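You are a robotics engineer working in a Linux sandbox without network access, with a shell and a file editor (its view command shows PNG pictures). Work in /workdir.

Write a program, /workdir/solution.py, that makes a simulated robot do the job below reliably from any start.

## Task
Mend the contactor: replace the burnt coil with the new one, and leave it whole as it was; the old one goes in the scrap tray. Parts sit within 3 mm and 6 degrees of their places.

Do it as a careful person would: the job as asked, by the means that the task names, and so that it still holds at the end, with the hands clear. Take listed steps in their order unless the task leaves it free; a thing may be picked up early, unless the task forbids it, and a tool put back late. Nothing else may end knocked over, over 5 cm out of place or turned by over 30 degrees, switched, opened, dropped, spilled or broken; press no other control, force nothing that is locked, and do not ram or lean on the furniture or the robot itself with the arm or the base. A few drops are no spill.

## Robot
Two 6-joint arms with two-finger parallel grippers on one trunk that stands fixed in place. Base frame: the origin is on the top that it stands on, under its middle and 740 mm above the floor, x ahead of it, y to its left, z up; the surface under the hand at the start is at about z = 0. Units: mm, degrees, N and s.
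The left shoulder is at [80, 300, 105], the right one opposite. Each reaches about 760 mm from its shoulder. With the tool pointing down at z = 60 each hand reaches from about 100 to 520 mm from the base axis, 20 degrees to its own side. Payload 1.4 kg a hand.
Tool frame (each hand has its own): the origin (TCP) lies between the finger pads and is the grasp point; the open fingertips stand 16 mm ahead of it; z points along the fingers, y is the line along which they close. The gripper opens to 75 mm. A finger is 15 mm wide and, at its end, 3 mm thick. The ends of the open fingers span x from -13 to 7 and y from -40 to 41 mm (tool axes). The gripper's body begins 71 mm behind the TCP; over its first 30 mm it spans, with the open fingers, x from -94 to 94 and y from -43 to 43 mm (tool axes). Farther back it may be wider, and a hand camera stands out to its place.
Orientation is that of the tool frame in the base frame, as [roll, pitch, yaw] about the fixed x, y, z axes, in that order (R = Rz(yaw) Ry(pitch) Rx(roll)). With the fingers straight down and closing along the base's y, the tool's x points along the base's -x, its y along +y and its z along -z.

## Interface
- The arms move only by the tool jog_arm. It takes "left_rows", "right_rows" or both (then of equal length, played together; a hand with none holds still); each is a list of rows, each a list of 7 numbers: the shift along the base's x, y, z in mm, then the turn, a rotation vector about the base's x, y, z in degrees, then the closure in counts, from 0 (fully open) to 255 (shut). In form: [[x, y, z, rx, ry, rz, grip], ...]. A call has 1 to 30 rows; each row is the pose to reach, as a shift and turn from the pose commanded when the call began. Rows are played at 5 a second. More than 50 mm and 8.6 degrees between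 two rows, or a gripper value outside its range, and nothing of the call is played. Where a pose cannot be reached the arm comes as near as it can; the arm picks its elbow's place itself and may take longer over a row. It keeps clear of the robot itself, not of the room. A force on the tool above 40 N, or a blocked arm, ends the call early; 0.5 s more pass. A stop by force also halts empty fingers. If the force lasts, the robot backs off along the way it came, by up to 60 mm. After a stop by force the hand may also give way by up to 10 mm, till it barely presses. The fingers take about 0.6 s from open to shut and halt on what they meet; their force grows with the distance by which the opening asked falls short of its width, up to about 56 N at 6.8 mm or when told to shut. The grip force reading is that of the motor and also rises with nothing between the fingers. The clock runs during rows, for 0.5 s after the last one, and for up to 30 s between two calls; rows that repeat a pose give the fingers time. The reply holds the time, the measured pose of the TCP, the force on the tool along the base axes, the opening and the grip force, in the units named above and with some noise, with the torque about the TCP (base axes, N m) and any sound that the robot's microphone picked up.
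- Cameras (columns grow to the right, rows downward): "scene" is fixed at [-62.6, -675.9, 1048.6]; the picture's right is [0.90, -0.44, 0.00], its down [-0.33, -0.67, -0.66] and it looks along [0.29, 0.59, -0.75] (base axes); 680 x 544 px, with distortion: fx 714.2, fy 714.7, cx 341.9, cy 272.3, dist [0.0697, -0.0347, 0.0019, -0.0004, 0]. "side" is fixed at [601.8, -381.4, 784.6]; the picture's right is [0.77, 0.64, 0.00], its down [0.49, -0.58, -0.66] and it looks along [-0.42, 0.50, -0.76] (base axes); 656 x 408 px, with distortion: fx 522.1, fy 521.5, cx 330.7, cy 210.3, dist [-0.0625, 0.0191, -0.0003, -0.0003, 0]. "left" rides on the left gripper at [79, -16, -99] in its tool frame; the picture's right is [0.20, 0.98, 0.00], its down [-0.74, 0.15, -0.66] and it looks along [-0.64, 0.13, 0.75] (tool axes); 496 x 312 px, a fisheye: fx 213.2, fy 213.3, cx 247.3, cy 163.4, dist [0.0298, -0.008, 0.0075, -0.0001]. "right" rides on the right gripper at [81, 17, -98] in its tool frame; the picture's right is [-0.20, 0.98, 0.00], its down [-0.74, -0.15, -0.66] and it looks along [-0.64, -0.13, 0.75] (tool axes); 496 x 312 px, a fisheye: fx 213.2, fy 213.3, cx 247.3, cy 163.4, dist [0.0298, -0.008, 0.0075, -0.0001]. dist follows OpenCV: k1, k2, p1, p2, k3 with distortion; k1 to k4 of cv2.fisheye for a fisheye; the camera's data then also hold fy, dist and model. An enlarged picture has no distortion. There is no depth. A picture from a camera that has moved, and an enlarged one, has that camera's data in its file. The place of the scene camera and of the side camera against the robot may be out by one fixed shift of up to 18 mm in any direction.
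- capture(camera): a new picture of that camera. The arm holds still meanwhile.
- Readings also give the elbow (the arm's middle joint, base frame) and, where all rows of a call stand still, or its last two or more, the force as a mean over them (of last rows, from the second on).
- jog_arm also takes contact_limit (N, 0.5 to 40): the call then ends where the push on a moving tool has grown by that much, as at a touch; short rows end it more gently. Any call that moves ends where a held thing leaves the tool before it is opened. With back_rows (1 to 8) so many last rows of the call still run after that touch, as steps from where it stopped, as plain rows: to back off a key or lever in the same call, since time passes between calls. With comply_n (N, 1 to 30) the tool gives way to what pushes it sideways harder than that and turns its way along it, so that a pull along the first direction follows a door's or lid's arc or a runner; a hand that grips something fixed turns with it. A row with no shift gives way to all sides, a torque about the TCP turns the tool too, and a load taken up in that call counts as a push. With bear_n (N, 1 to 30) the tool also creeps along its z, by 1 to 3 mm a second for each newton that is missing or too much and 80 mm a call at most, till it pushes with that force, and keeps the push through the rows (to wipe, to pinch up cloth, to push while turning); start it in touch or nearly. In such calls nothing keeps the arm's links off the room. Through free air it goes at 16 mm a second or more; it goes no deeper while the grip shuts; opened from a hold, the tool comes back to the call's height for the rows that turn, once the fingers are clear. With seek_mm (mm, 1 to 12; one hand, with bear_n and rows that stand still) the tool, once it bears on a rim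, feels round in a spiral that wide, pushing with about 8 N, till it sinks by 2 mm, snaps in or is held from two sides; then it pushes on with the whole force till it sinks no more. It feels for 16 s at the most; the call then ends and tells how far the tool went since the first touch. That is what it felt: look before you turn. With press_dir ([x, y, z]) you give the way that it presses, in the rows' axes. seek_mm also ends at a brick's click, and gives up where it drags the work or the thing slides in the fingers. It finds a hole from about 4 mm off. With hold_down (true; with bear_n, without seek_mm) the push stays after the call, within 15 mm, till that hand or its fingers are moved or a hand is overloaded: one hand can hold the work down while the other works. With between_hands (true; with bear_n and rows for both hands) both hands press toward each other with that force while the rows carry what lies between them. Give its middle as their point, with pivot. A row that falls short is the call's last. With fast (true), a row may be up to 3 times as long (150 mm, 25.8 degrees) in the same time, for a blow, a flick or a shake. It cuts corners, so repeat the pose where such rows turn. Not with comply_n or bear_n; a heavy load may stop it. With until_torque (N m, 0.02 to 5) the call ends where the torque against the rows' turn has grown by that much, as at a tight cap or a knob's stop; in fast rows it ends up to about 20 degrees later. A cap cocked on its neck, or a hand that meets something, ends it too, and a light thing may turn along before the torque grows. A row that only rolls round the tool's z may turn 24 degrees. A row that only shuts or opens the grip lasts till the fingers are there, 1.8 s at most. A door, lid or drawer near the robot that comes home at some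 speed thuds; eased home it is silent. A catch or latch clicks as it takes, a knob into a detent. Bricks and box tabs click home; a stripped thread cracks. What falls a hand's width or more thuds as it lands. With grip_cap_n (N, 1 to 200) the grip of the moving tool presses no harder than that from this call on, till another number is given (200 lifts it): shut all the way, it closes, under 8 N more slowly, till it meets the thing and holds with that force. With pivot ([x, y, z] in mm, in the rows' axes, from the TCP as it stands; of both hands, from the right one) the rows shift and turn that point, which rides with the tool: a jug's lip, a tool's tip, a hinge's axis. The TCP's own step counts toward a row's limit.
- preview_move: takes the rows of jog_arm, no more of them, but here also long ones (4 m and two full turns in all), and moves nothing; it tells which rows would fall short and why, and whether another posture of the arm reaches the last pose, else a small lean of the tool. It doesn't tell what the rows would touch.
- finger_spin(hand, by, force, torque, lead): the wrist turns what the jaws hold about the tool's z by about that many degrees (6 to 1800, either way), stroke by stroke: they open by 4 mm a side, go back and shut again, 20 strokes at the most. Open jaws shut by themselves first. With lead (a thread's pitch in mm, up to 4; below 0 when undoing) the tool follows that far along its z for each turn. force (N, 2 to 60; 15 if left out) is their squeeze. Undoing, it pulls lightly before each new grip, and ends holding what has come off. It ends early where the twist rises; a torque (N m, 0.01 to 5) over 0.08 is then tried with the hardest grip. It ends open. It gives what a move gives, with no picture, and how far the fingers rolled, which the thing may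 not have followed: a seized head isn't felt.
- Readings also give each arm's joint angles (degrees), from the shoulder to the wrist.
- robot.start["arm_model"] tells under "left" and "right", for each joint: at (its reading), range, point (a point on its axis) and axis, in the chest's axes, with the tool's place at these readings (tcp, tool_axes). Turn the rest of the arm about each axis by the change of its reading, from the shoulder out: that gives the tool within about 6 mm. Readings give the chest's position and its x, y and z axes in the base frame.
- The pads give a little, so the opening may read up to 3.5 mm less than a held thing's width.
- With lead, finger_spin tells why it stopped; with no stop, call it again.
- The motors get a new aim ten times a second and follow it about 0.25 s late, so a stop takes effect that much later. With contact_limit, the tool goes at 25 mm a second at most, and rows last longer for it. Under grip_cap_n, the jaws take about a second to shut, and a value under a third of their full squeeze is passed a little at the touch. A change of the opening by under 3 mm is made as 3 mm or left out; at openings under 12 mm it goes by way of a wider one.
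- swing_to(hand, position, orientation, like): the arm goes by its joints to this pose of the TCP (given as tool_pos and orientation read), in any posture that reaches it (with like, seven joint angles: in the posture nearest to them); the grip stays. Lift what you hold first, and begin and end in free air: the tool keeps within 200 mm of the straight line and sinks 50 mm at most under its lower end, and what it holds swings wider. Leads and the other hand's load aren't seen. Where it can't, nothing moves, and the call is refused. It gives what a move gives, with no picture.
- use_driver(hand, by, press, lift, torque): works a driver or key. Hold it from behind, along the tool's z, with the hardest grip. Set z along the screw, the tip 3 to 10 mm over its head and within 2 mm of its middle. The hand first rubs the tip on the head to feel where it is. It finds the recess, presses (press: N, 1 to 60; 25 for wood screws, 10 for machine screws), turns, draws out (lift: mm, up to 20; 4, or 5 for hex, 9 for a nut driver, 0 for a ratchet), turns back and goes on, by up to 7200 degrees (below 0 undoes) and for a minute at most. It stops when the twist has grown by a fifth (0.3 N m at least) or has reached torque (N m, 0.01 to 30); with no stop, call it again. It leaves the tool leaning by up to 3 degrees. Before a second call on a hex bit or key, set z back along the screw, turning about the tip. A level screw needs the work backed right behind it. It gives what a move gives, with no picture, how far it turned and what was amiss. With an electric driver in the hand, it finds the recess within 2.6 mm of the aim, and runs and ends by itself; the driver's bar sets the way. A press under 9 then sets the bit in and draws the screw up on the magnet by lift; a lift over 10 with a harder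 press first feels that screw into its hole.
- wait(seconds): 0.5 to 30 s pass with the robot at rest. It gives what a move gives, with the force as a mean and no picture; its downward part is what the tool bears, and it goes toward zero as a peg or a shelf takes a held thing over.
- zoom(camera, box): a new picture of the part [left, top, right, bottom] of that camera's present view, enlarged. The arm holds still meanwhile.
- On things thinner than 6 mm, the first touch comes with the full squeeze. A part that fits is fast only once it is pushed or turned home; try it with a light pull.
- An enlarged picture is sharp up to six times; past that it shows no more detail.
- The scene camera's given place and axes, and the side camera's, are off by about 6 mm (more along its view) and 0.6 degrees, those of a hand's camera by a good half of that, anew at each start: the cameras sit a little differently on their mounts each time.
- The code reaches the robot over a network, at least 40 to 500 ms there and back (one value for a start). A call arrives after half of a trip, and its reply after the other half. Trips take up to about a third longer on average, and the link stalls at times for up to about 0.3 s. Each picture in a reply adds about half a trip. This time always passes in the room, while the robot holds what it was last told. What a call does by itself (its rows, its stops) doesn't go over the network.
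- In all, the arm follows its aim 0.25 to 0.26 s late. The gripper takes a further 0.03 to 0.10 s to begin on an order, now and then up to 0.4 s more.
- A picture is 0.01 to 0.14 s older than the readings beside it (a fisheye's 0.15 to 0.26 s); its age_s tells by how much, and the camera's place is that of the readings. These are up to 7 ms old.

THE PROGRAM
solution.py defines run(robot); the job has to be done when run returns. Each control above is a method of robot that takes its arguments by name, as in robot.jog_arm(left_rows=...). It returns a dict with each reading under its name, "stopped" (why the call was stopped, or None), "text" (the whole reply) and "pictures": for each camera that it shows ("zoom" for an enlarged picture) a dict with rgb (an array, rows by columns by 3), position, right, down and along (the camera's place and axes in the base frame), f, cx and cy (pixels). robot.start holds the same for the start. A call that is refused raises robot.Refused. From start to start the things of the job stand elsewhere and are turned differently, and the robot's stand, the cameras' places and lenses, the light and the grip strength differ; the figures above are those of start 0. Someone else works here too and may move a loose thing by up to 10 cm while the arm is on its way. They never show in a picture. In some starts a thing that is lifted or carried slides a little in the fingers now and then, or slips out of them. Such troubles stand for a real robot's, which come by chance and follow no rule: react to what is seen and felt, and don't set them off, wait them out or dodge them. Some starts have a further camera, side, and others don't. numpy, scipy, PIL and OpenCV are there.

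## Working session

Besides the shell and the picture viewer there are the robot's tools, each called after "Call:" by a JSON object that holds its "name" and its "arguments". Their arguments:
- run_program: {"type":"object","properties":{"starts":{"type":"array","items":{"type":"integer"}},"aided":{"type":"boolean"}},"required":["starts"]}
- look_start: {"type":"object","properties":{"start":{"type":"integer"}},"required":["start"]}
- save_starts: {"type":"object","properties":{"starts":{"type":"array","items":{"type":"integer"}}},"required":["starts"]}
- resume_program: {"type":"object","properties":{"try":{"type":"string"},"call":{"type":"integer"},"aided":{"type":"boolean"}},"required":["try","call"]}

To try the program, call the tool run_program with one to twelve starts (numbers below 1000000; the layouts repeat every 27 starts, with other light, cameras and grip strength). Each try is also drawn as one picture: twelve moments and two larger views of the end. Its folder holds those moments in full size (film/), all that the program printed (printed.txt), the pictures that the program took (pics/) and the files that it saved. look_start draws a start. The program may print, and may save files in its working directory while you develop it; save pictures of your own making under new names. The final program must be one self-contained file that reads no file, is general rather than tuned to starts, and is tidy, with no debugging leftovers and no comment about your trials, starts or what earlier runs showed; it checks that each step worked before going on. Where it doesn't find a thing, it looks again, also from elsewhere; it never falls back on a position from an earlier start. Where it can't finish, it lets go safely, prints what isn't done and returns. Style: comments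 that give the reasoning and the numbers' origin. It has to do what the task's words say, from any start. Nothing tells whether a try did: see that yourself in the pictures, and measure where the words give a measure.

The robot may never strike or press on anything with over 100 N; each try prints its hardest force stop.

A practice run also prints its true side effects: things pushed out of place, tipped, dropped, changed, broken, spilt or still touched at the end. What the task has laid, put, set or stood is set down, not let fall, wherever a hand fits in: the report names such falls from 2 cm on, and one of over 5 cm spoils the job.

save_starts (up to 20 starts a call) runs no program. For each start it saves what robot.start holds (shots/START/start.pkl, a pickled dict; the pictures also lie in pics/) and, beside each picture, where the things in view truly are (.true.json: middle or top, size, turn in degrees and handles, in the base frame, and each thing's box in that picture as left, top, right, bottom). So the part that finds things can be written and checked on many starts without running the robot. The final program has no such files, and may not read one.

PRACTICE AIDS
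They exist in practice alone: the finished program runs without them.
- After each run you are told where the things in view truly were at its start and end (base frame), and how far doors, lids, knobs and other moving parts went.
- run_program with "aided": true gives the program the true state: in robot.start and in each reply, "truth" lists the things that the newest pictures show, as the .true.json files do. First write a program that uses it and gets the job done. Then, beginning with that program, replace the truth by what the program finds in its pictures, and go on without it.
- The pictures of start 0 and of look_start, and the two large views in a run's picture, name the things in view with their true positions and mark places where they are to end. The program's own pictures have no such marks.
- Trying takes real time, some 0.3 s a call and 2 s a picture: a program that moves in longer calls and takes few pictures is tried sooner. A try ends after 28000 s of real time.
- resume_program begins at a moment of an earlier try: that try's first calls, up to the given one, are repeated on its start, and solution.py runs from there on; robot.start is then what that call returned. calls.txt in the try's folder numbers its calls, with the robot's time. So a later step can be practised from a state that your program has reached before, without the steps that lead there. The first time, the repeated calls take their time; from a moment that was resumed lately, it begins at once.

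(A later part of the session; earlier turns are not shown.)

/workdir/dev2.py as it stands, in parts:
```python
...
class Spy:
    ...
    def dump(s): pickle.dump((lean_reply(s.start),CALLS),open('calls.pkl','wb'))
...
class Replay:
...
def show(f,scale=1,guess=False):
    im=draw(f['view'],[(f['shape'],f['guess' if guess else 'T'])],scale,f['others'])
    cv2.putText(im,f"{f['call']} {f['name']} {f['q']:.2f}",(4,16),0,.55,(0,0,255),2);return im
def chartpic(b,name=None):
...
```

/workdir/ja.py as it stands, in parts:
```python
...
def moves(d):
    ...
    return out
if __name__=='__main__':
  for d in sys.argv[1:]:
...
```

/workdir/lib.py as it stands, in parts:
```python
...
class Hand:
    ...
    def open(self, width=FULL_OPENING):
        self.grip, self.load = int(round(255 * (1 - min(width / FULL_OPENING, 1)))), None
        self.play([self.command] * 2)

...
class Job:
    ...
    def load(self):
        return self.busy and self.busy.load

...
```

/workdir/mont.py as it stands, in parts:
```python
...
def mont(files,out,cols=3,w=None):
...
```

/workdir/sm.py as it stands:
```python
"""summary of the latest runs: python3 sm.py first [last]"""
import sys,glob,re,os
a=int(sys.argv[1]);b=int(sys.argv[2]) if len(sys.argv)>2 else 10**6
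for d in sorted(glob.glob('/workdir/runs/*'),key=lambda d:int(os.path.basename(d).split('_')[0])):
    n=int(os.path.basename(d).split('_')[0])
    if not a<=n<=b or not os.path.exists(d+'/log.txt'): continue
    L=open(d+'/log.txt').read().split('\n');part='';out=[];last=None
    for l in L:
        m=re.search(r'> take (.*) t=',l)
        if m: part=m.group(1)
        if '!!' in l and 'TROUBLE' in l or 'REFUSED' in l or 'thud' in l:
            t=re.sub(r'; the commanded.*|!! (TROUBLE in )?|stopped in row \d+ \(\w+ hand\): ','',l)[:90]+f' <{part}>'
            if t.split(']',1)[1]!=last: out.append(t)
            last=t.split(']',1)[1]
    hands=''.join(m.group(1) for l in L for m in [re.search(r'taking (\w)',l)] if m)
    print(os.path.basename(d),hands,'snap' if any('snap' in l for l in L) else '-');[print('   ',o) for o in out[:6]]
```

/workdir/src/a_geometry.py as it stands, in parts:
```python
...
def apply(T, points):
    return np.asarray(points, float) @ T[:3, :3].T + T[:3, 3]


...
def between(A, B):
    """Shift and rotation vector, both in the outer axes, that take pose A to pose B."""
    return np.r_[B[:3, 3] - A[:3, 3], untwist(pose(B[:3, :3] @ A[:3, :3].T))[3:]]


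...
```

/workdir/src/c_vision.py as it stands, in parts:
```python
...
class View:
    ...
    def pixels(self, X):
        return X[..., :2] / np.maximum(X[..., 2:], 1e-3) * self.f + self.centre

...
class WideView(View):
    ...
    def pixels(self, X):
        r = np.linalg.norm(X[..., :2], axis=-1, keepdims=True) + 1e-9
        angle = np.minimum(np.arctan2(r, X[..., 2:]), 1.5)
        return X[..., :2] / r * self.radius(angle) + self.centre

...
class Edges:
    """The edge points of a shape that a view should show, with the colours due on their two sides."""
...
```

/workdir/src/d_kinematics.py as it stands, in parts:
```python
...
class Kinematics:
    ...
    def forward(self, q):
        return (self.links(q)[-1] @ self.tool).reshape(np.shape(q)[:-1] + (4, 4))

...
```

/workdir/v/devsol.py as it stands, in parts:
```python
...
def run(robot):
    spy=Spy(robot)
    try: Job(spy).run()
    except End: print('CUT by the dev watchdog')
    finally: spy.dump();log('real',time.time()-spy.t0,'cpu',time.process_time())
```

Call:
{"name": "run_program", "arguments": {"starts": [1,3,5,6]}}

```text
start 1: the program ran to its end; ended at 723 s after 521 calls; force stops 0; side effects: none; picture: runs/024_start1/film.png
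truly, at the start (base frame, mm): new coil middle [133.0, -31.0, 16.0], turned 52.0 degrees; contactor cover middle [250.0, -20.0, 69.0], turned -90.0 degrees; scrap tray top [269.0, -176.0, 3.0], turned -88.0 degrees; scrap tray middle [269.0, -176.0, 18.0], turned -88.0 degrees; leaflet middle [485.0, -103.0, 133.0], turned -88.0 degrees; green coil middle [100.0, -480.0, 25.0], turned 9.0 degrees
truly, at the end (base frame, mm): new coil middle [250.0, -20.0, 36.0], turned -90.0 degrees; contactor cover middle [250.0, -20.0, 69.0], turned -90.0 degrees; burnt coil middle [267.0, -176.0, 20.0], turned -61.0 degrees; scrap tray top [269.0, -176.0, 3.0], turned -88.0 degrees; green coil middle [100.0, -480.0, 25.0], turned 9.0 degrees; scrap tray middle [269.0, -176.0, 18.0], turned -88.0 degrees
The contactor is mended, and the burnt coil is in the scrap tray.

start 3: the program ran to its end; ended at 964 s after 595 calls; force stops 0; side effects: none; picture: runs/024_start3/film.png
truly, at the start (base frame, mm): new coil middle [272.0, 251.0, 16.0], turned 92.0 degrees; contactor cover middle [300.0, -20.0, 69.0], turned -90.0 degrees; scrap tray top [250.0, -314.0, 3.0], turned -107.0 degrees; scrap tray middle [250.0, -314.0, 18.0], turned -107.0 degrees; leaflet middle [551.0, 82.0, 133.0], turned -88.0 degrees; green coil middle [150.0, -480.0, 25.0], turned 9.0 degrees
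truly, at the end (base frame, mm): new coil middle [300.0, -20.0, 36.0], turned 90.0 degrees; return spring middle [299.0, -19.0, 58.0], turned -96.0 degrees; contact carrier middle [299.0, -20.0, 79.0], turned -90.0 degrees; contactor cover middle [300.0, -20.0, 69.0], turned -90.0 degrees; burnt coil middle [245.0, -313.0, 20.0], turned -1.0 degrees; scrap tray top [250.0, -314.0, 3.0], turned -107.0 degrees; green coil middle [150.0, -480.0, 25.0], turned 9.0 degrees; scrap tray middle [250.0, -314.0, 18.0], turned -107.0 degrees
The contactor is mended, and the burnt coil is in the scrap tray.

start 5: the program ran to its end; ended at 705 s after 438 calls; force stops 0; side effects: none; picture: runs/024_start5/film.png
truly, at the start (base frame, mm): new coil middle [454.0, -113.0, 16.0], turned 166.0 degrees; contactor cover middle [350.0, 30.0, 69.0], turned -90.0 degrees; scrap tray top [273.0, -230.0, 3.0], turned -124.0 degrees; scrap tray middle [273.0, -230.0, 18.0], turned -124.0 degrees; green coil middle [200.0, -430.0, 25.0], turned 9.0 degrees; leaflet middle [620.0, 111.0, 133.0], turned -92.0 degrees
truly, at the end (base frame, mm): new coil middle [349.0, 30.0, 36.0], turned 90.0 degrees; return spring middle [349.0, 30.0, 58.0], turned -92.0 degrees; contactor cover middle [350.0, 30.0, 69.0], turned -90.0 degrees; burnt coil middle [280.0, -232.0, 20.0], turned 179.0 degrees; scrap tray top [273.0, -230.0, 3.0], turned -124.0 degrees; green coil middle [200.0, -430.0, 25.0], turned 9.0 degrees; scrap tray middle [273.0, -230.0, 18.0], turned -124.0 degrees
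The contactor is mended, and the burnt coil is in the scrap tray.

start 6: the program ran to its end; ended at 972 s after 580 calls; force stops 0; side effects: none; picture: runs/024_start6/film.png
truly, at the start (base frame, mm): new coil middle [397.0, 81.0, 16.0], turned 137.0 degrees; contactor cover middle [350.0, -20.0, 69.0], turned -90.0 degrees; scrap tray top [464.0, -309.0, 3.0], turned -48.0 degrees; scrap tray middle [464.0, -309.0, 18.0], turned -48.0 degrees; green coil middle [200.0, -480.0, 25.0], turned 9.0 degrees; leaflet middle [622.0, 51.0, 133.0], turned -89.0 degrees
truly, at the end (base frame, mm): new coil middle [351.0, -21.0, 36.0], turned 90.0 degrees; return spring middle [352.0, -21.0, 58.0], turned -56.0 degrees; contact carrier middle [350.0, -19.0, 79.0], turned -90.0 degrees; contactor cover middle [350.0, -20.0, 69.0], turned -90.0 degrees; burnt coil middle [463.0, -316.0, 20.0], turned -86.0 degrees; scrap tray top [464.0, -309.0, 3.0], turned -48.0 degrees; green coil middle [200.0, -480.0, 25.0], turned 9.0 degrees; scrap tray middle [464.0, -309.0, 18.0], turned -48.0 degrees
The contactor is mended, and the burnt coil is in the scrap tray.
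```

```bash
cd /workdir; python3 sm.py 24; tail -qn1 runs/024_*/log.txt; for s in 3 6; do grep -E '> take|leaving|taking' runs/024_start$s/log.txt | cut -c1-135 | sed 's/ hold=.*//;s/ w=.*//' | paste - - - | sed 's/\[[0-9]*\]  *//g;s/  */ /g' ; done; grep -E "lower|> insert|> set_down" runs/024_start3/log.txt | cut -c1-80 | tail -32
```

```text
024_start5 llllrlll snap
024_start3 lrrrrllrrllll snap
    [404] press: the cover has not snapped on <cover seat>
    [490] nudge: out of reach <cover seat>
    [561] press: the cover has not snapped on <cover seat>
024_start1 rrrrrrrr snap
    [371] insert: the spring stops short of its seat <spring seat>
024_start6 rrlrllrrr snap
    [535] press: the cover has not snapped on <cover seat>
[521] real 624.5729539394379 cpu 85.365433524
[595] real 826.0406396389008 cpu 129.208928949
[438] real 607.9935247898102 cpu 95.29470149
[580] real 781.4646904468536 cpu 93.971989489
> take cover table t=97.7	taking left q=[ 55. 24. 83. 61. 103. 54.] grasp=[ -5. 0. 60. 0. -15. 0.]	leaving table [334. 148. 0. 0. 0. -30.] q=[ 32. 4. 114. 46. 91. 2.]
> take carrier table t=144.6	taking right q=[48. 22. 84. 65. 94. 46.] grasp=[-5. 0. 37. 0. -5. 0.]	leaving table [ 334. -164. 0. 0. 0. 30.] q=[ 28. 9. 113. 49. 90. -2.]
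> take spring table t=195.6	taking right q=[51. 15. 99. 47. 95. 19.] grasp=[ -5. -3. 22. 4. -15. 30.]	leaving table [142. 76. 0. 0. 0. 60.] q=[ 79. 21. 100. 40. 86. -12.]
> take burnt coil tray t=237.2	taking right q=[ 52. 17. 101. 47. 102. 50.] grasp=[ -5. 0. 24. 0. -15. 0.]	leaving table [ 334. -524. 0. 0. 0. -30.] q=[-42. 10. 115. 36. 88. -12.]
> take burnt coil tray t=302.4	taking right q=[-57. 24. 102. 57. 73. 62.] grasp=[ 0. 2. 27. 16. 16. -89.]	leaving tray [ 261. -312. 3. 0. 0. 90.] q=[ -3. 12. 121. 64. 91. -3.]
> take new coil seat t=349.4	taking left q=[ 9. 13. 117. 62. 88. 11.] grasp=[-2. 0. 26. 0. 15. 0.]	leaving table [334. 316. 0. 0. 0. 0.] q=[ -1. 25. 101. 67. 91. -0.]
> take new coil seat t=403.9	taking left q=[ -1. 11. 116. 51. 91. -1.] grasp=[-4. 0. 26. 0. -0. 0.]	leaving seat [309. -15. 20. 0. 0. 1.] q=[50. 34. 78. 65. 90. 51.]
> take spring seat t=478.1	taking right q=[ 79. 20. 103. 37. 86. -11.] grasp=[ -5. -3. 22. 4. -15. 30.]	leaving seat [309. -15. 48. 0. 0. 1.] q=[51. 15. 98. 48. 94. 18.]
> take carrier seat t=552.6	taking right q=[ 29. 9. 114. 47. 90. -2.] grasp=[-5. 0. 37. 0. -5. 0.]	leaving seat [309. -15. 54. 0. 0. 1.] q=[49. 22. 84. 66. 94. 48.]
> take cover seat t=612.9	taking left q=[ 31. 3. 116. 44. 90. 2.] grasp=[ -5. 0. 60. 0. -15. 0.]	> take cover seat t=632.0
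taking left q=[ 21. -6. 124. 45. 87. -11.] grasp=[ -5. 0. 60. 0. -15. 0.]	leaving seat [309. -15. 24. 0. 0. 1.] q=[ 55. 23. 85. 60. 102. 54.]	leaving seat [309. -15. 24. 0. 0. 1.] q=[ 55. 23. 84. 60. 102. 54.]
leaving table [334. 172. 0. 0. 0. -60.] q=[ 26. 2. 117. 46. 80. -33.]	> take cover seat t=779.5	taking left q=[ 27. 1. 118. 47. 82. -32.] grasp=[ -5. 0. 60. 0. -15. 0.]
leaving seat [309. -15. 24. 0. 0. 1.] q=[ 55. 24. 84. 61. 102. 53.]	leaving table [334. 172. 0. 0. 0. -30.] q=[ 28. 3. 114. 48. 90. -2.]	> take cover seat t=837.5
taking left q=[ 27. 1. 118. 44. 89. -3.] grasp=[ -5. 0. 60. 0. -15. 0.]	leaving seat [309. -15. 24. 0. 0. 1.] q=[ 54. 24. 84. 61. 102. 55.]	leaving seat [309. -15. 24. 0. 0. 1.] q=[ 55. 24. 83. 61. 102. 55.]
> take cover table t=107.5	taking right q=[ 44. 24. 84. 59. 100. 45.] grasp=[ -5. 0. 60. 0. -15. 0.]	leaving table [ 334. -188. 0. 0. 0. 30.] q=[ 22. 4. 114. 47. 87. -9.]
> take carrier table t=179.3	taking right q=[ 50. 15. 97. 45. 112. 46.] grasp=[ -6. 0. 34. 0. -30. 0.]	leaving table [262. 172. 0. 0. 0. 60.] q=[67. 36. 78. 35. 91. 6.]
> take spring table t=234.0	taking left q=[49. 28. 83. 52. 97. 13.] grasp=[ -5. 3. 21. -5. -20. -30.]	leaving table [406. 244. 0. 0. 0. 0.] q=[ 9. 12. 116. 35. 85. -23.]
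> take burnt coil tray t=302.6	taking right q=[ 46. 23. 95. 47. 104. 46.] grasp=[ -6. 0. 24. 0. -20. 0.]	leaving tray [ 449. -314. 2. 0. 0. 0.] q=[ -1. 22. 100. 37. 88. -3.]
> take new coil seat t=366.5	taking left q=[ 36. 31. 87. 60. 112. 78.] grasp=[ -6. 0. 24. 0. -20. 0.]	leaving seat [347. -20. 20. 0. 0. -3.] q=[ 50. 32. 81. 55. 106. 43.]
> take spring seat t=441.0	taking left q=[ 10. 15. 111. 41. 87. -21.] grasp=[ -5. 3. 22. -4. -15. -30.]	leaving seat [347. -20. 48. 0. 0. -3.] q=[48. 34. 72. 62. 95. 10.]
> take carrier seat t=559.0	taking right q=[67. 35. 80. 33. 91. 6.] grasp=[ -6. 0. 34. 0. -30. 0.]	leaving seat [347. -20. 54. 0. 0. -3.] q=[ 49. 15. 96. 46. 111. 47.]
> take carrier seat t=663.9	taking right q=[39. 28. 76. 66. 89. 44.] grasp=[ -6. 0. 35. 0. -25. 0.]	leaving seat [347. -20. 54. 0. 0. -3.] q=[ 48. 18. 91. 52. 108. 47.]
> take cover seat t=823.4	taking right q=[ 21. 3. 116. 46. 86. -11.] grasp=[ -5. 0. 60. 0. -15. 0.]	leaving seat [347. -20. 24. 0. 0. -3.] q=[44. 24. 83. 60. 99. 44.]
leaving seat [347. -20. 24. 0. 0. -3.] q=[44. 24. 83. 60. 99. 44.]		
[123]   lower 25.0 held=True z 1.1 F [-1.2 -4.2 -1. ]
[143] > set_down right  t=290.1
[151]   lower 25.0 held=True z -0.4 F [ 0.3 -0.2 -0.4]
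[170] > set_down right  t=337.4
[177]   lower 25.0 held=True z 6.7 F [ 1.  -0.8 -0.4]
[196] > set_down left  t=391.3
[204]   lower 25.0 held=True z -0.6 F [-1.4  0.3 -0.4]
[222] > insert left   t=433.0
[252]   lower 6.4 held=False z 41.2 F [-0.9  2.1 -1.3]
[259]   lower 10.0 held=True z 19.9 F [ 0.1 -1.4 -0.3]
[280] > insert right   t=529.8
[298]   lower 5.1 held=True z 48.9 F [-2.8 -2.7 -1. ]
[313] > insert right   t=575.7
[338]   lower 5.6 held=False z 62.0 F [-0.3  0.6 -2.4]
[345]   lower 10.0 held=True z 53.4 F [ 1.  -0.1 -0.1]
[369] > insert left   t=657.9
[385]   lower 5.0 held=False z 59.1 F [-2.7  3.  -3.7]
[391]   lower 10.0 held=True z 25.2 F [-1.4  1.9 -2.4]
[407] > insert left   t=704.5
[430]   lower 6.8 held=False z 59.5 F [ 1.7 -2.1 -0.7]
[437]   lower 10.0 held=True z 25.5 F [ 0.3 -0.3 -1.8]
[456] > set_down left  t=766.0
[464]   lower 25.0 held=True z 2.5 F [-0.7 -0.3 -0.4]
[488] > insert left   t=812.5
[494] > set_down left  t=824.0
[502]   lower 25.0 held=True z 1.8 F [-0.7  0.6 -2. ]
[520] > insert left   t=863.6
[542]   lower 5.8 held=False z 58.8 F [-0.9  1.1 -3.4]
[548]   lower 10.0 held=True z 26.1 F [ 2.3 -2.3  0.1]
[564] > insert left   t=918.9
[578]   lower 6.2 held=False z 58.7 F [-0.6  2.2 -1.9]
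[584]   lower 10.0 held=True z 26.0 F [ 1.5 -2.5 -0.1]
```

```bash
cd /workdir && awk -F'[][]' '$2>=391 && $2<407 || $2>=584' runs/024_start3/log.txt | grep -v 'in seat [nsc][ep][wr]' | cut -c1-150 | head -30; python3 - <<'E'
import pickle
for d,a,b in (('024_start3',391,404),('024_start3',584,592),('024_start6',520,536)):
    s,C=pickle.load(open(f'runs/{d}/calls.pkl','rb'))
    for i,(n,k,r) in list(enumerate(C,1))[a:b]:
        if n=='jog_arm':
            h='left' if 'left_rows' in k else 'right';print(i,round(k[h+'_rows'][-1][2],1),r[h+'_tool_pos'],r[h+'_orientation'],r[h+'_contact_force'],'snap' in r['text'])
    print()
E
```

```text
[391]   lower 10.0 held=True z 25.2 F [-1.4  1.9 -2.4]
[392]     fit COVER q=0.96 n=621 f=370 d=[-0.   0.1 -0.   0.   0.   0. ]
[392]     fit BASE q=0.97 n=607 f=370 d=[-0.4 -0.3 -0.5  0.   0.   0. ]
[392] > press left t=684.3
[404]   straight l to [303.1 -13.6  89.8] short [ 1.   0.8  0.6 -0.1 -0.   0.1] F [-0.6  0.4 -2.4] w 55.8
[404] !! TROUBLE in press: the cover has not snapped on
[404] > recover  t=697.0
[406]   straight l to [302.1 -14.1 177.9] short [ 1.1 -1.3  2.9 -0.7 -0.6  0. ] F [ 1.8 -1.5 -0.3] w 55.8
[406]   in seat carrier True [-0.6 -0.1 -0.9 -0.7  0.1 -0.2]
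[406] > put left seat t=703.0
[406]   leaving seat [309. -15.  24.   0.   0.   1.] q=[ 55.  23.  84.  60. 102.  54.] hold=[ -5.7  -0.2  59.   -0.6 -15.1  -0.1]
[406]   route left n=5 top=178
[584]   lower 10.0 held=True z 26.0 F [ 1.5 -2.5 -0.1]
[585]     fit COVER q=0.96 n=624 f=367 d=[-0.  0. -0.  0.  0.  0.]
[585]     fit BASE q=0.98 n=599 f=367 d=[ 0.1 -0.4 -0.1 -0.  -0.1 -0. ]
[585] > press left t=943.7
[590] !! jog_arm None ['heard: snap']
[593]   straight l to [303.8 -14.6 142.3] short [-0.3  1.  -2.8  0.5  0.4  0.2] F [ 2.  -2.8  0.9] w 74.8
[594]     fit BASE q=0.69 n=834 f=509 d=[-1.2 -0.4  0.   0.1  0.  -0.1]
[594]     fit COVER q=0.97 n=590 f=509 d=[-1.1 -0.5  0.5  0.5  0.4 -0.3]
[594]   in seat carrier True [-0.6 -0.1 -0.9 -0.7  0.1 -0.2]
[594]   in seat cover True [-0.3  0.1  0.6 -0.   0.2  0.1]
[594]   route left n=82 top=167
[595] real 826.0406396389008 cpu 129.208928949
393 -6.0 [294.1, -27.8, 87.9] [-177.5, 16.8, -178.4] [1.9, -3.5, 2.9] False
394 -6.0 [293.3, -28.3, 87.5] [-177.4, 16.8, -178.5] [1.3, -2.9, 8.0] False
395 -6.0 [293.2, -27.9, 87.2] [-177.0, 17.0, -178.4] [0.5, -2.5, 8.0] False
396 -6.0 [292.7, -27.4, 86.8] [-176.3, 17.5, -178.1] [0.8, -1.5, 9.5] False
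397 -6.0 [292.5, -26.8, 86.8] [-175.9, 17.7, -178.0] [-0.4, 0.1, 13.0] False
398 -6.0 [292.2, -26.9, 86.6] [-175.7, 17.8, -177.9] [0.1, -1.7, 16.5] False
399 -6.0 [292.5, -26.6, 86.4] [-175.5, 18.0, -177.8] [0.7, -3.1, 19.0] False
400 -6.0 [292.6, -26.7, 85.9] [-175.3, 18.4, -177.7] [-0.8, -1.9, 20.1] False
401 -6.0 [292.6, -26.7, 85.4] [-174.9, 19.0, -177.6] [-1.3, -3.0, 23.0] False
402 -6.0 [292.7, -26.6, 85.0] [-174.9, 19.1, -177.6] [-1.4, -1.6, 25.4] False
403 58.0 [293.4, -26.0, 88.1] [-174.8, 19.3, -177.5] [-0.9, 1.2, -0.5] False
404 8.1 [292.4, -26.8, 92.5] [-174.9, 19.3, -177.6] [-0.6, 0.4, -2.4] False

586 -6.0 [294.7, -28.4, 87.4] [-176.8, 18.4, -177.7] [0.9, -0.9, 3.2] False
587 -6.0 [294.5, -28.2, 87.0] [-176.5, 18.6, -177.6] [1.3, -3.4, 6.4] False
588 -6.0 [294.2, -27.8, 86.4] [-176.1, 18.8, -177.5] [-0.4, -1.2, 7.8] False
589 -6.0 [294.2, -27.7, 86.1] [-175.9, 19.0, -177.5] [-0.7, -1.6, 10.9] False
590 -6.0 [294.4, -27.7, 84.6] [-175.9, 19.2, -177.6] [0.9, -4.5, 14.3] True
591 28.3 [295.0, -27.4, 85.9] [-175.8, 19.2, -177.5] [-0.4, -1.3, 0.0] False
592 0.0 [294.3, -27.7, 86.1] [-175.9, 19.4, -177.6] [-0.7, -0.5, -0.3] False

521 -3.0 [347.4, -15.8, 87.2] [177.4, 15.0, 178.7] [-2.8, -2.6, 4.1] False
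522 17.5 [347.5, -15.5, 88.4] [177.3, 15.1, 178.6] [-0.9, -0.6, -1.0] False
524 -6.0 [347.7, -15.6, 88.2] [177.3, 15.1, 178.6] [1.2, 0.9, 2.0] False
525 -6.0 [348.0, -15.7, 88.0] [177.3, 15.1, 178.6] [1.1, 1.0, 6.3] False
526 -6.0 [347.1, -15.6, 87.5] [176.8, 15.5, 178.5] [1.6, 1.0, 8.1] False
527 -6.0 [347.2, -16.5, 87.2] [176.5, 15.8, 178.3] [1.0, 1.6, 11.1] False
528 -6.0 [346.7, -16.3, 87.1] [176.2, 16.1, 178.3] [1.8, 2.1, 13.4] False
529 -6.0 [346.8, -16.7, 86.9] [175.7, 16.6, 177.9] [-0.6, 0.1, 13.7] False
530 -6.0 [347.1, -16.8, 86.5] [175.6, 16.8, 177.8] [0.3, 2.1, 18.9] False
531 -6.0 [347.2, -16.9, 86.1] [175.3, 17.1, 177.7] [-0.8, 3.3, 20.2] False
532 -6.0 [346.9, -16.6, 85.4] [175.1, 17.5, 177.6] [-1.8, 2.1, 23.7] False
533 -6.0 [347.4, -16.4, 84.7] [175.0, 17.8, 177.5] [-2.4, 1.5, 25.5] False
534 57.7 [347.7, -17.1, 88.9] [174.8, 18.0, 177.3] [1.6, 1.0, 0.0] False
535 9.2 [347.5, -17.6, 96.4] [174.7, 18.2, 177.2] [0.8, 1.6, -0.8] False
536 0.6 [346.5, -16.9, 96.7] [174.8, 18.1, 177.4] [-0.2, -1.0, -2.6] False
```

```bash
cd /workdir && cat > t30.py <<'E'
from ja import *
import glob
for d in ['runs/024_start1','runs/024_start3','runs/024_start5','runs/024_start6','runs/023_start2','runs/023_start4','runs/022_start0']:
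    start,calls=pickle.load(open(d+'/calls.pkl','rb'));M=moves(d)
    X=[];Y=[]
    for m in M:
        if m['stop']: continue
        K=m['K'];q=m['q'];T=K.forward(q)
        J=np.array([between(T,P) for P in K.forward(q+0.01*np.eye(6))])/0.01  # per degree
        J[:,:3]*=180/np.pi/1000
        r=calls[m['i']-1][2];W=np.r_[r[m['n']+'_contact_force'],r[m['n']+'_ft_torque']]
        X.append(np.radians(m['C'][-1]-q));Y.append(-J@W)
    X,Y=np.array(X),np.array(Y)
    k=[(X[:,j]@Y[:,j])/(X[:,j]@X[:,j]) for j in range(6)]
    print(d[-6:],np.array(k).round(1),'res',(Y-X*k).std(0))
    for i,(n,kk,r) in enumerate(calls):
        if 'pop' in r['text'] or 'snap' in r['text']:
            h='left' if 'left_rows' in kk else 'right';p=calls[i-1][2];print('   ','pop' if 'pop' in r['text'] else 'snap',i+1,p.get(h+'_contact_force'),p.get(h+'_ft_torque'),end='')
    print()
E
python3 t30.py
```

```text
start1 [-1.6 37.6 49.1 10.5  4.   2.2] res [0.21 0.42 0.52 0.37 0.1  0.05]
    pop 68 [0.6, -6.7, -11.8] [1.12, -0.44, 0.58]    snap 516 [-1.7, -0.5, 9.4] [-0.09, 0.2, -0.04]
start3 [12.8 72.3 75.3  1.1  3.7  3.1] res [0.2  0.74 0.58 0.45 0.1  0.07]
    pop 56 [-3.2, 7.2, -12.7] [-1.43, -0.38, -0.21]    snap 590 [-0.7, -1.6, 10.9] [0.18, 0.15, -0.01]
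start5 [12.2 58.5 69.6  1.8  7.2  1.4] res [0.22 0.65 0.61 0.47 0.1  0.05]
    pop 60 [-2.3, 5.0, -10.8] [-0.93, -0.32, -0.16]    snap 433 [-1.9, 0.6, 21.7] [0.79, 0.47, 0.17]
start6 [11.5 61.1 62.7  3.3  4.3  6.6] res [0.23 0.68 0.68 0.48 0.09 0.07]
    pop 64 [-3.6, -5.6, -10.2] [1.12, -0.42, 0.13]    snap 575 [-0.2, 0.7, 10.7] [-0.16, 0.16, -0.04]
start2 [30.7 67.9 67.8 -1.2  9.5  1.8] res [0.26 0.62 0.6  0.4  0.1  0.05]
    pop 121 [-2.6, 5.5, -15.2] [-0.94, -0.12, -0.06]    snap 388 [-0.3, 7.1, 15.2] [0.5, 0.27, -0.24]
start4 [-1.8 16.8 57.4 -1.   2.2  4. ] res [0.2  0.42 0.57 0.4  0.1  0.05]
    pop 69 [-2.0, -2.9, -11.6] [0.83, -0.27, 0.12]
start0 [ 5.7 51.7 61.  -3.8  2.6  3.9] res [0.16 0.46 0.47 0.32 0.09 0.04]
    pop 57 [-2.6, 3.2, -11.2] [-0.52, -0.42, -0.13]    snap 313 [0.3, -1.1, 9.2] [0.08, 0.13, -0.01]
```

```bash
cd /workdir && cat > t30.py <<'E'
from ja import *
for d,a,b in [('runs/024_start3',393,403),('runs/024_start3',549,560),('runs/024_start6',524,534),('runs/024_start5',425,433),('runs/023_start2',114,122),('runs/024_start6',59,65)]:
    start,calls=pickle.load(open(d+'/calls.pkl','rb'));M=[m for m in moves(d) if a<=m['i']<b]
    X=[];Y=[];Q=[]
    for m in M:
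        K=m['K'];q=m['q'];T=K.forward(q)
        J=np.array([between(T,P) for P in K.forward(q+0.01*np.eye(6))])/0.01
        J[:,:3]*=180/np.pi/1000
        r=calls[m['i']-1][2];W=np.r_[r[m['n']+'_contact_force'],r[m['n']+'_ft_torque']]
        X.append(np.radians(m['C'][-1]-q));Y.append(-J@W);Q.append(q)
    X,Y=np.array(X),np.array(Y)
    print(d[-6:],'K',np.array([np.polyfit(X[:,j],Y[:,j],1)[0] for j in range(6)]).round(1),'lead',np.degrees(X[-1]).round(1),'tau',Y[-1],'W',W,'dq',(Q[-1]-Q[0]).round(1),'pure',J[:,2]*-W[2])
E
python3 t30.py
```

```text
start3 K [70.9 60.7 69.6 15.6 17.8 13.4] lead [-0.3  5.3  4.6 -7.2 -0.6 -0. ] tau [-0.38  8.08  5.87 -0.51 -0.15 -0.14] W [-1.4  -1.6  25.4   1.51  0.65  0.45] dq [ 0.3 -3.5  6.  -5.8  0.6  0.2] pure [-0.    9.68  7.35  0.97 -0.06 -0.09]
start3 K [70.4 57.7 67.  16.4 17.   3. ] lead [-0.2  5.5  4.1 -6.4 -0.7 -0.4] tau [-0.44  7.54  5.64 -0.62 -0.18 -0.13] W [-1.1  -2.5  24.8   1.81  0.8   0.5 ] dq [ 0.3 -3.8  6.5 -6.4  1.   0.1] pure [ 0.    9.45  7.2   0.98 -0.07 -0.1 ]
start6 K [160.9  70.2  88.6  10.4   9.2  21.5] lead [-0.3  5.3  4.4 -7.1 -0.5 -0.5] tau [-0.64  8.47  5.86 -0.53 -0.14 -0.23] W [-2.4   1.5  25.5  -1.33  0.53 -0.47] dq [ 0.1 -3.4  6.  -6.   0.5  0.5] pure [-0.    9.79  7.34  0.94  0.09 -0.09]
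start5 K [-72.4  59.5  64.2  16.7  31.3  14.3] lead [-0.3  4.9  3.5 -5.5 -0.5 -0. ] tau [-0.17  7.2   4.76 -0.65 -0.25  0.09] W [-1.9   0.6  21.7   0.79  0.47  0.17] dq [ 0.1 -3.1  5.3 -5.2  0.4 -0. ] pure [-0.    8.12  6.12  0.67 -0.13 -0.02]
start2 K [128.1 100.4  72.9  -1.7  29.2   6.1] lead [ 0.2 -1.2 -0.9  0.6  0.4 -0. ] tau [ 0.25 -0.92 -0.94 -0.22 -0.05  0.01] W [-0.4   1.1  -2.8  -0.07  0.01  0.02] dq [-0.2  1.1 -5.8  6.3 -0.3  0.1] pure [ 0.   -0.96 -0.72 -0.02 -0.   -0.  ]
start6 K [22.7 31.  61.6 -7.4  4.8 13. ] lead [ 0.4 -1.4 -0.8  0.7  0.5  0.1] tau [ 0.24 -1.17 -0.89 -0.11 -0.07  0.01] W [ 0.2  -0.6  -3.1   0.04  0.02 -0.01] dq [-0.3  1.3 -4.6  4.7 -0.5  0. ] pure [ 0.   -1.19 -0.83 -0.05 -0.01  0.  ]
```

```bash
cd /workdir && f(){ awk -F'[][]' "\$2>=$2 && \$2<$3" runs/$1/log.txt | grep -E "$4" | cut -c1-${5:-140}; }; f 024_start3 486 491 'fit|gap|TROU|stra|nudge'; echo; f 024_start1 255 400 'lower|TROU|in seat spr|> put' 70; f 024_start1 265 290 'SPRING|gap|nudge|lower'; echo; f 024_start6 1 600 'in seat (spr|car)|lower.*z [4-9][0-9]' 90 | uniq -f1
```

```text
[486]     fit COVER q=0.94 n=620 f=547 d=[ 0.4  0.4 -0.2 -0.   0.2  0.1]
[489]     fit COVER q=0.97 n=620 f=384 d=[ 3.2 -0.6 -2.3 -0.6 -2.8 -1.5]
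[489]     fit BASE q=0.93 n=645 f=384 d=[ 2.4 -1.7  1.8 -0.3 -0.2 -0. ]
[489]     gap 4.03 -4.40
[490] !! TROUBLE in nudge: out of reach

[264]   lower 4.9 held=True z 51.1 F [ 0.5 -0.4 -0.8]
[285]   lower 6.2 held=True z 49.0 F [-0.8 -1.9 -1.7]
[308]   lower 5.3 held=True z 50.2 F [-1.3 -2.1 -1.1]
[329]   lower 7.4 held=True z 50.3 F [1.6 2.3 0. ]
[345]   lower 7.1 held=True z 49.6 F [-2.2 -3.  -1.5]
[358]   lower 7.4 held=True z 49.9 F [ 0.2 -0.8 -1.2]
[370]   lower 6.0 held=True z 49.8 F [ 0.2 -0.4 -0.5]
[371] !! TROUBLE in insert: the spring stops short of its seat
[373] > put right seat t=530.1
[389]   lower 6.7 held=True z 50.7 F [-0.1 -0.7 -0.3]
[265]     fit SPRING q=0.78 n=583 f=442 d=[ 0.7  0.1 -0.5  0.2 -0.3 -0.1]
[266]     fit SPRING q=0.79 n=573 f=444 d=[-0.1 -0.   0.1 -0.1  0.1  0. ]
[266]     gap 1.39 -2.79
[270]   nudge z 75.6 short [-0.4 -1.3 -1.2  1.5 -0.1  0.4] F [1.6 1.1 0.2] fr [-0.8 -1.   0.7  0.1]
[271]     fit SPRING q=0.78 n=588 f=452 d=[-0.2  0.1  0.2  0.   0.  -0. ]
[271]     gap 0.67 1.42
[275]   nudge z 75.5 short [-0.2 -0.9 -0.1  1.6 -0.6 -0.1] F [ 0.7  0.4 -1.6] fr [-0.8 -1.   0.9  0.1]
[276]     fit SPRING q=0.80 n=580 f=450 d=[ 0.1  0.1 -0.1 -0.2 -0.1 -0.1]
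[276]     gap 1.31 0.21
[277]   nudge z 75.6 short [-0.3 -0.7 -0.2  2.1 -0.1 -0.3] F [ 0.4 -0.2 -0.5] fr [-0.8 -1.   0.9  0.1]
[278]     fit SPRING q=0.78 n=587 f=448 d=[ 0.1  0.1 -0.1  0.5 -0.   0. ]
[278]     gap 0.66 0.22
[285]   lower 6.2 held=True z 49.0 F [-0.8 -1.9 -1.7]
[286]     fit SPRING q=0.80 n=582 f=437 d=[-0.4 -0.4  0.3 -0.7  1.   0.2]
[287]     fit SPRING q=0.70 n=590 f=437 d=[-0.2  0.   0.1  0.1  0.2  0.2]
[287]     gap 1.51 -3.74

[257]   lower 5.0 held=True z 50.1 F [-1.1  1.4 -1.3]
[268]   lower 5.0 held=True z 50.0 F [-0.8  0.7 -0.8]
[292]   lower 5.8 held=False z 47.6 F [-1.5  2.1 -1.7]
[297]   lower 10.0 held=True z 47.6 F [-2.3  2.9 -1.5]
[301]   in seat spring True [-1.5 -0.7  0.4 -0.2 -0.   0. ]
[352]   lower 5.3 held=False z 61.8 F [-0.8 -1.5 -3.1]
[358]   lower 10.0 held=True z 54.3 F [ 0.2  0.6 -1.1]
[364]   in seat spring True [-1.5 -0.7  0.4 -0.2 -0.   0. ]
[364]   in seat carrier False [-3.5  1.8  2.2  6.  19.5 -2.3]
[379]   in seat spring True [-1.5 -0.7  0.4 -0.2 -0.   0. ]
[417]   lower 6.3 held=False z 63.3 F [ 1.6  1.1 -0.9]
[422]   lower 10.0 held=True z 61.1 F [ 1.8  1.9 -1.6]
[438]   lower 6.6 held=False z 64.3 F [-0.2  1.1 -1.9]
[444]   lower 10.0 held=True z 60.1 F [ 1.6  0.5 -1.6]
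[459]   lower 6.9 held=False z 64.3 F [-1.1 -2.  -3. ]
[465]   lower 10.0 held=True z 59.6 F [-1.2 -1.8 -0.9]
[473]   lower 5.0 held=False z 62.0 F [-1.4 -1.5 -2.2]
[481]   lower 10.0 held=True z 54.3 F [ 1.4  0.5 -0.4]
[485]   in seat spring True [-1.5 -0.7  0.4 -0.2 -0.   0. ]
[485]   in seat carrier True [ 0.5  0.9 -0.4 -0.1  0.6  0. ]
[500]   in seat spring True [-1.5 -0.7  0.4 -0.2 -0.   0. ]
[500]   in seat carrier True [ 0.5  0.9 -0.4 -0.1  0.6  0. ]
[516]   lower 4.9 held=False z 60.3 F [-1.7 -2.  -2.3]
[537]   in seat spring True [-1.5 -0.7  0.4 -0.2 -0.   0. ]
[537]   in seat carrier True [ 0.5  0.9 -0.4 -0.1  0.6  0. ]
[563]   lower 7.0 held=False z 58.5 F [ 1.3  1.8 -1. ]
[579]   in seat spring True [-1.5 -0.7  0.4 -0.2 -0.   0. ]
[579]   in seat carrier True [ 0.5  0.9 -0.4 -0.1  0.6  0. ]
```

```bash
cd /workdir && cat > rq.py <<'E'
"""python3 rq.py run shape calls... : cached replay; crops round the fitted shape"""
import sys;from dev2 import *
def fits(d):
    f=d+'/fits.pkl'
    if not os.path.exists(f):
        KEEP[0]=True;rb=Replay(d);j=Job(rb)
        try: j.run()
        except End: print('ended at',N[0],'of',len(rb.calls))
        pickle.dump(FITS,open(f,'wb'))
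    return pickle.load(open(f,'rb'))
def crop(f,S=480,plain=False,m=1.35):
    v=f['view'];uv=v.pixels(apply(f['T'],f['shape'].hull));c=(uv.min(0)+uv.max(0))/2;r=max(np.ptp(uv,axis=0))/2*m
    sc=S/(2*r);im=cv2.warpAffine(v.rgb[:,:,::-1],np.array([[sc,0,S/2-sc*c[0]],[0,sc,S/2-sc*c[1]]]),(S,S),flags=cv2.INTER_CUBIC)
    if not plain:
        for u in Edges(v,f['shape'],f['T'],f['others']).uv: cv2.circle(im,tuple(np.rint((u-c)*sc+S/2).astype(int)),1,(0,255,0),-1)
    cv2.putText(im,f"{f['call']} {f['name']} {f['q']:.2f}",(4,16),0,.55,(0,0,255),2);return im
if __name__=='__main__':
    F=fits(sys.argv[1]);ims=[]
    for c in sys.argv[3:]:
        G=[f for f in F if f['call']==int(c.rstrip('p')) and f['name']==sys.argv[2]]
        if G: ims.append(crop(max(G,key=lambda f:f['q']),plain=c[-1]=='p',m=1.9 if sys.argv[2]=='SPRING' else 1.3))
    mont(ims,'v/a.png',3)
E
(python3 rq.py runs/024_start6 CARRIER 359 363 364 423 445 482; cp v/a.png v/b.png) & sleep 20; python3 -c "
from rq import *
fits('runs/024_start1')"; wait; python3 rq.py runs/024_start1 SPRING 265p 286p 309p 346p 390p 390; awk -F'[][]' '$2>=389 && $2<400' runs/024_start1/log.txt | cut -c1-120
```

```text
The contactor is mended, and the burnt coil is in the scrap tray.
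The contactor is mended, and the burnt coil is in the scrap tray.
[389]   lower 6.7 held=True z 50.7 F [-0.1 -0.7 -0.3]
[390]     fit SPRING q=0.75 n=590 f=433 d=[-0.  -0.   0.   0.1  0.2 -0.1]
[390]     fit BASE q=0.92 n=1198 f=433 d=[ 0.4 -0.3  0.2  0.1 -0.  -0.1]
[390] > steer right spring    t=546.6
[391]     fit SPRING q=0.76 n=589 f=430 d=[ 0.1  0.1 -0.1 -0.1 -0.1 -0. ]
[391]     fit BASE q=0.95 n=1200 f=430 d=[ 0. -0. -0.  0.  0. -0.]
[391]     gap 0.20 -3.08
[393]   nudge z 75.2 short [-0.2  0.2 -0.2  1.3 -0.1  0.5] F [-2.5 -2.6 -1.8] fr [-0.9 -0.7  0.7  0.4]
[394]     fit SPRING q=0.80 n=586 f=436 d=[ 0.1 -0.  -0.  -0.  -0.  -0.1]
[394]     fit BASE q=0.95 n=1196 f=436 d=[ 0.3  0.1  0.2 -0.  -0.1  0. ]
[394]     gap 0.67 0.41
[395]   nudge z 75.2 short [ 0.5 -0.1 -0.2  1.3 -0.2  0.1] F [ 0.6 -0.6 -1.5] fr [-0.9 -0.7  0.7  0.4]
[396]     fit SPRING q=0.79 n=586 f=436 d=[-0.   0.1 -0.   0.1 -0.  -0.1]
[396]     fit BASE q=0.97 n=1189 f=436 d=[-0.2 -0.2 -0.1 -0.   0.  -0. ]
[396]     gap 0.66 0.63
```

View /workdir/v/a.png

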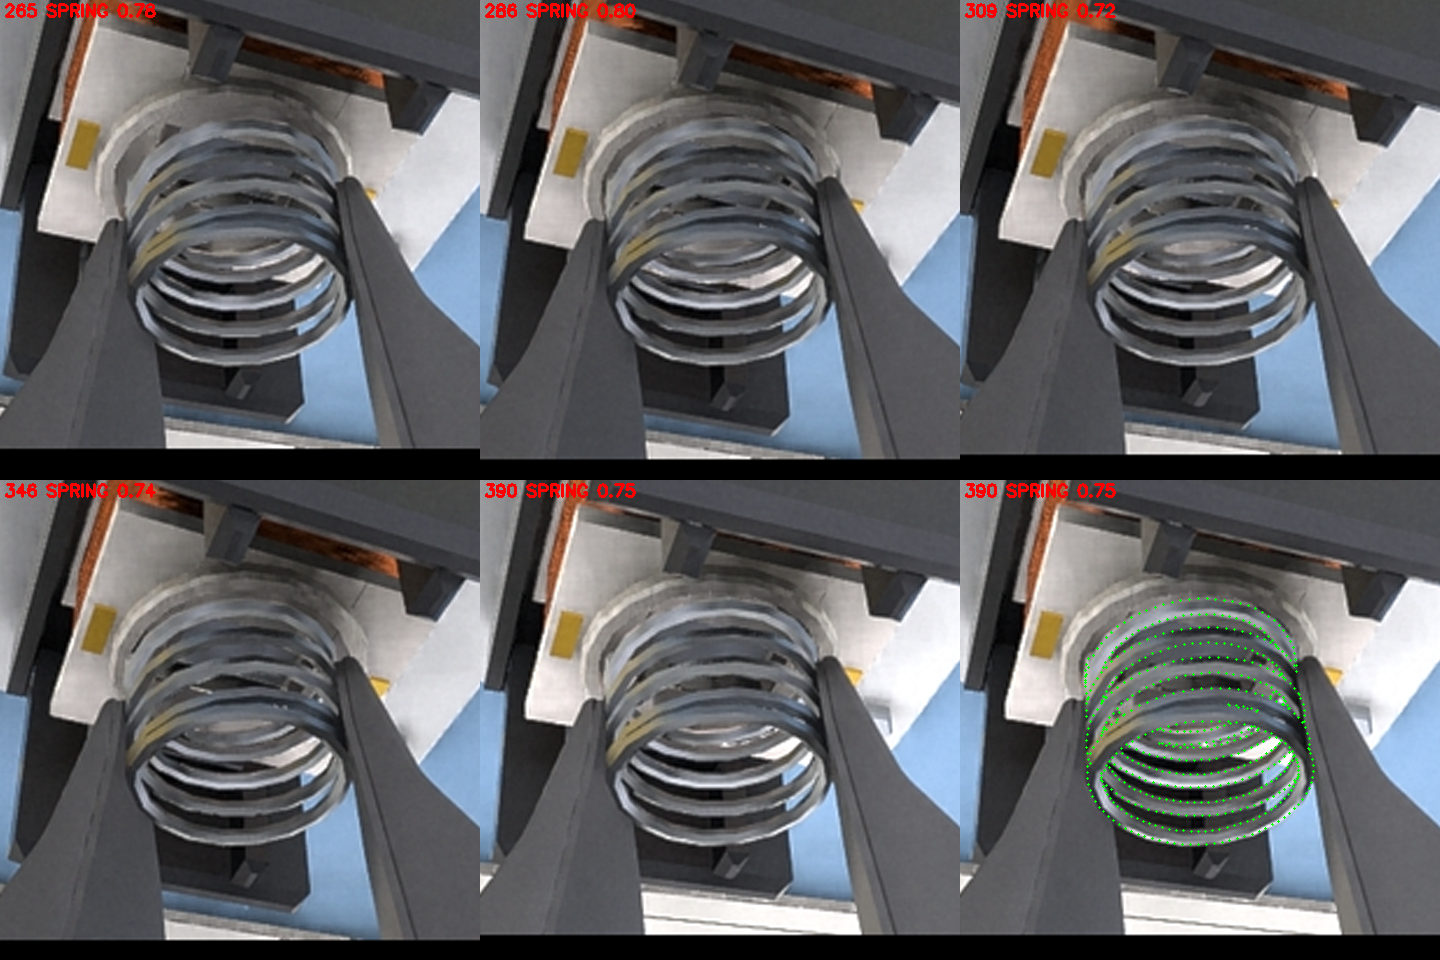

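View /workdir/v/b.png

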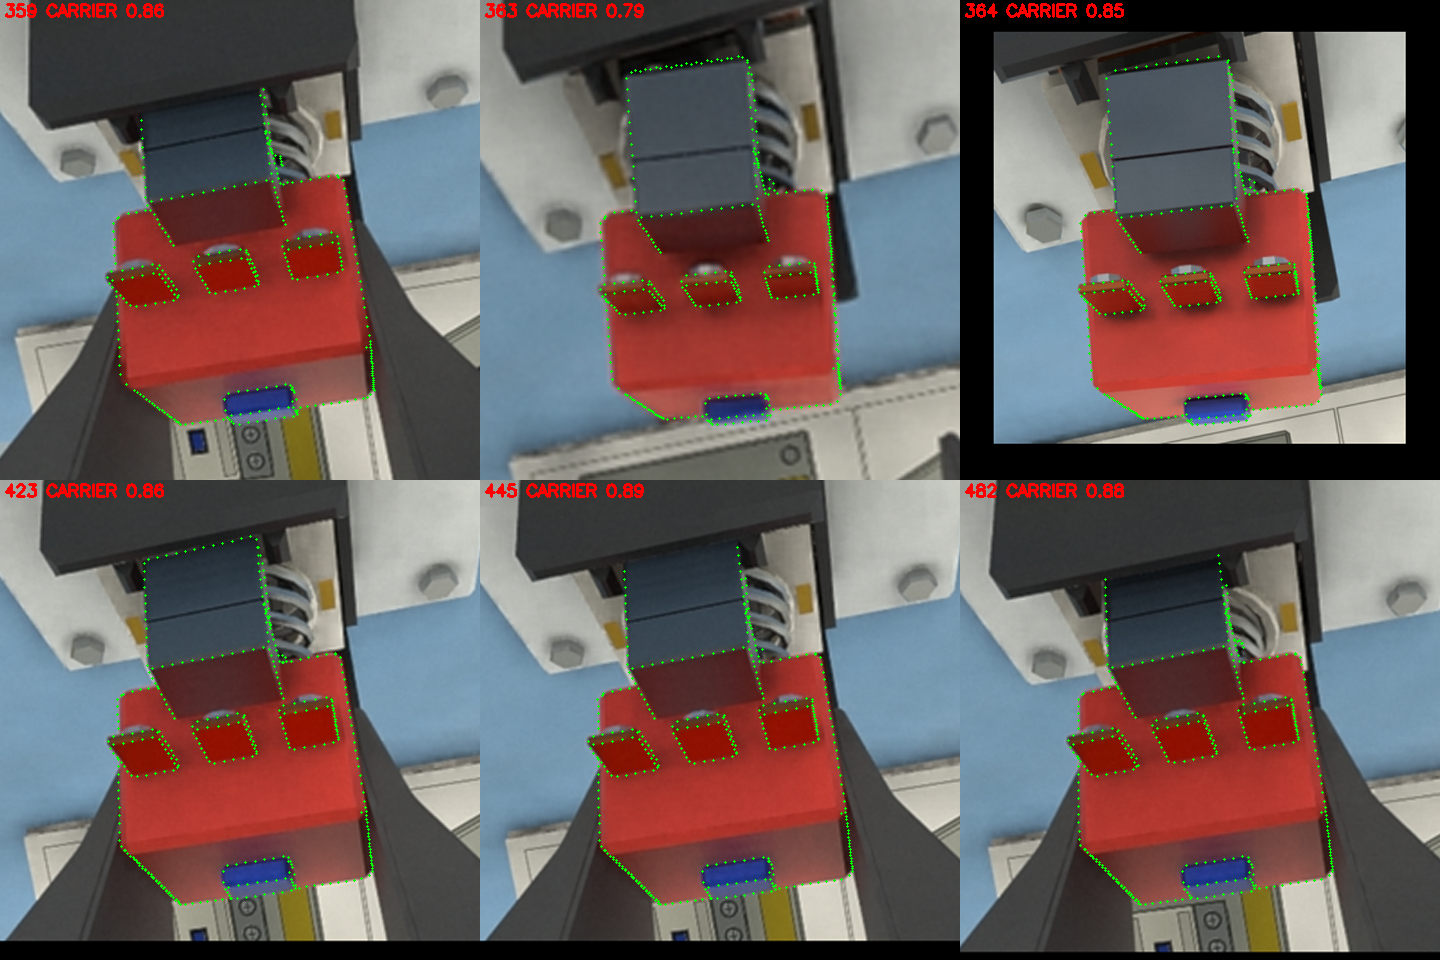

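```bash
cd /workdir && python3 - <<'E'
import pickle
s,C=pickle.load(open(f'runs/024_start6/calls.pkl','rb'))
for i,(n,k,r) in list(enumerate(C,1))[352:363]:
    if n=='jog_arm':
        h='left' if 'left_rows' in k else 'right';print(i,len(k[h+'_rows']),[round(x,1) for x in k[h+'_rows'][-1]],r[h+'_tool_pos'],r[h+'_orientation'],r[h+'_contact_force'],r[h+'_ft_torque'],r[h+'_grip_width'],r['time'])
E
awk -F'[][]' '$2>=359 && $2<363' runs/024_start6/log.txt | cut -c1-120 | head; python3 - <<'E'
from rq import *
F=fits('runs/024_start6');ims=[]
for c,n in ((301,'SPRING'),(346,'CARRIER'),(359,'CARRIER'),(362,'CARRIER')):
    G=[f for f in F if f['call']<=c and f['name']==n];ims.append(crop(G[-1],S=620,plain=True,m=2.2))
mont(ims,'v/a.png',2)
E
```

```text
353 5 [0.6, 0.6, -4.5, 0.8, -0.3, -0.6, 255] [344.7, -15.1, 94.6] [176.9, 30.1, 177.5] [-0.1, 0.9, -2.3] [0.06, 0.0, 0.02] 39.6 653.3
354 2 [-0.6, -0.4, -8.8, -1.0, 0.9, 0.1, 255] [344.9, -15.3, 93.2] [177.1, 30.0, 177.5] [-0.8, -1.8, -1.5] [-0.02, 0.0, 0.01] 39.6 654.5
355 2 [-0.1, -0.1, -3.0, -0.3, 0.3, 0.0, 255] [345.1, -15.7, 91.5] [177.3, 29.9, 177.6] [0.0, -1.2, 0.1] [0.0, -0.03, 0.01] 39.6 655.6
356 2 [-0.1, -0.1, -3.0, -0.3, 0.3, -0.0, 255] [344.1, -14.7, 91.3] [177.4, 29.9, 177.8] [-1.7, -2.9, -0.4] [0.03, 0.02, -0.01] 39.6 656.7
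357 2 [-0.1, -0.1, -3.0, -0.3, 0.3, 0.0, 255] [344.4, -14.5, 91.1] [177.6, 29.7, 177.9] [-2.5, -2.5, 1.0] [0.0, 0.03, 0.02] 39.6 657.9
358 1 [0.1, 1.1, 14.0, 1.4, -1.3, 0.1, 255] [344.9, -15.0, 92.2] [177.5, 29.8, 177.8] [0.2, 0.6, -1.1] [0.02, -0.01, 0.02] 39.6 658.9
360 2 [0.0, 0.0, 0.0, 0.0, 0.0, 0.0, 51] [347.3, -13.5, 95.8] [176.8, 30.7, 177.2] [-0.3, 0.0, -0.2] [-0.03, 0.0, -0.02] 59.7 660.8
361 12 [2.4, -0.1, 46.2, 0.7, -1.0, -0.3, 51] [348.3, -13.7, 140.3] [176.1, 31.3, 176.8] [-1.5, -3.8, -1.9] [0.02, 0.03, -0.01] 59.7 663.9
[359]     fit CARRIER q=0.86 n=336 f=347 d=[-0.1  0.1  0.   0.2 -0.   0.1]
[359]     fit BASE q=0.97 n=868 f=347 d=[ 0.1 -0.2  0.  -0.   0.  -0. ]
[361]   straight r to [343.  -18.1 132.7] short [-1.1 -0.5 -3.1 -0.5  0.7  0. ] F [-1.5 -3.8 -1.9] w 59.7
[362]     fit BASE q=0.87 n=828 f=415 d=[ 0.2  0.1 -0.1  0.  -0.   0.1]
[362]     fit CARRIER q=0.35 n=350 f=415 d=[-0.5  0.4  0.4  3.8  1.9 -4.3]
[362] > find carrier t=663.9
[362] > pick_out right carrier   t=663.9
```

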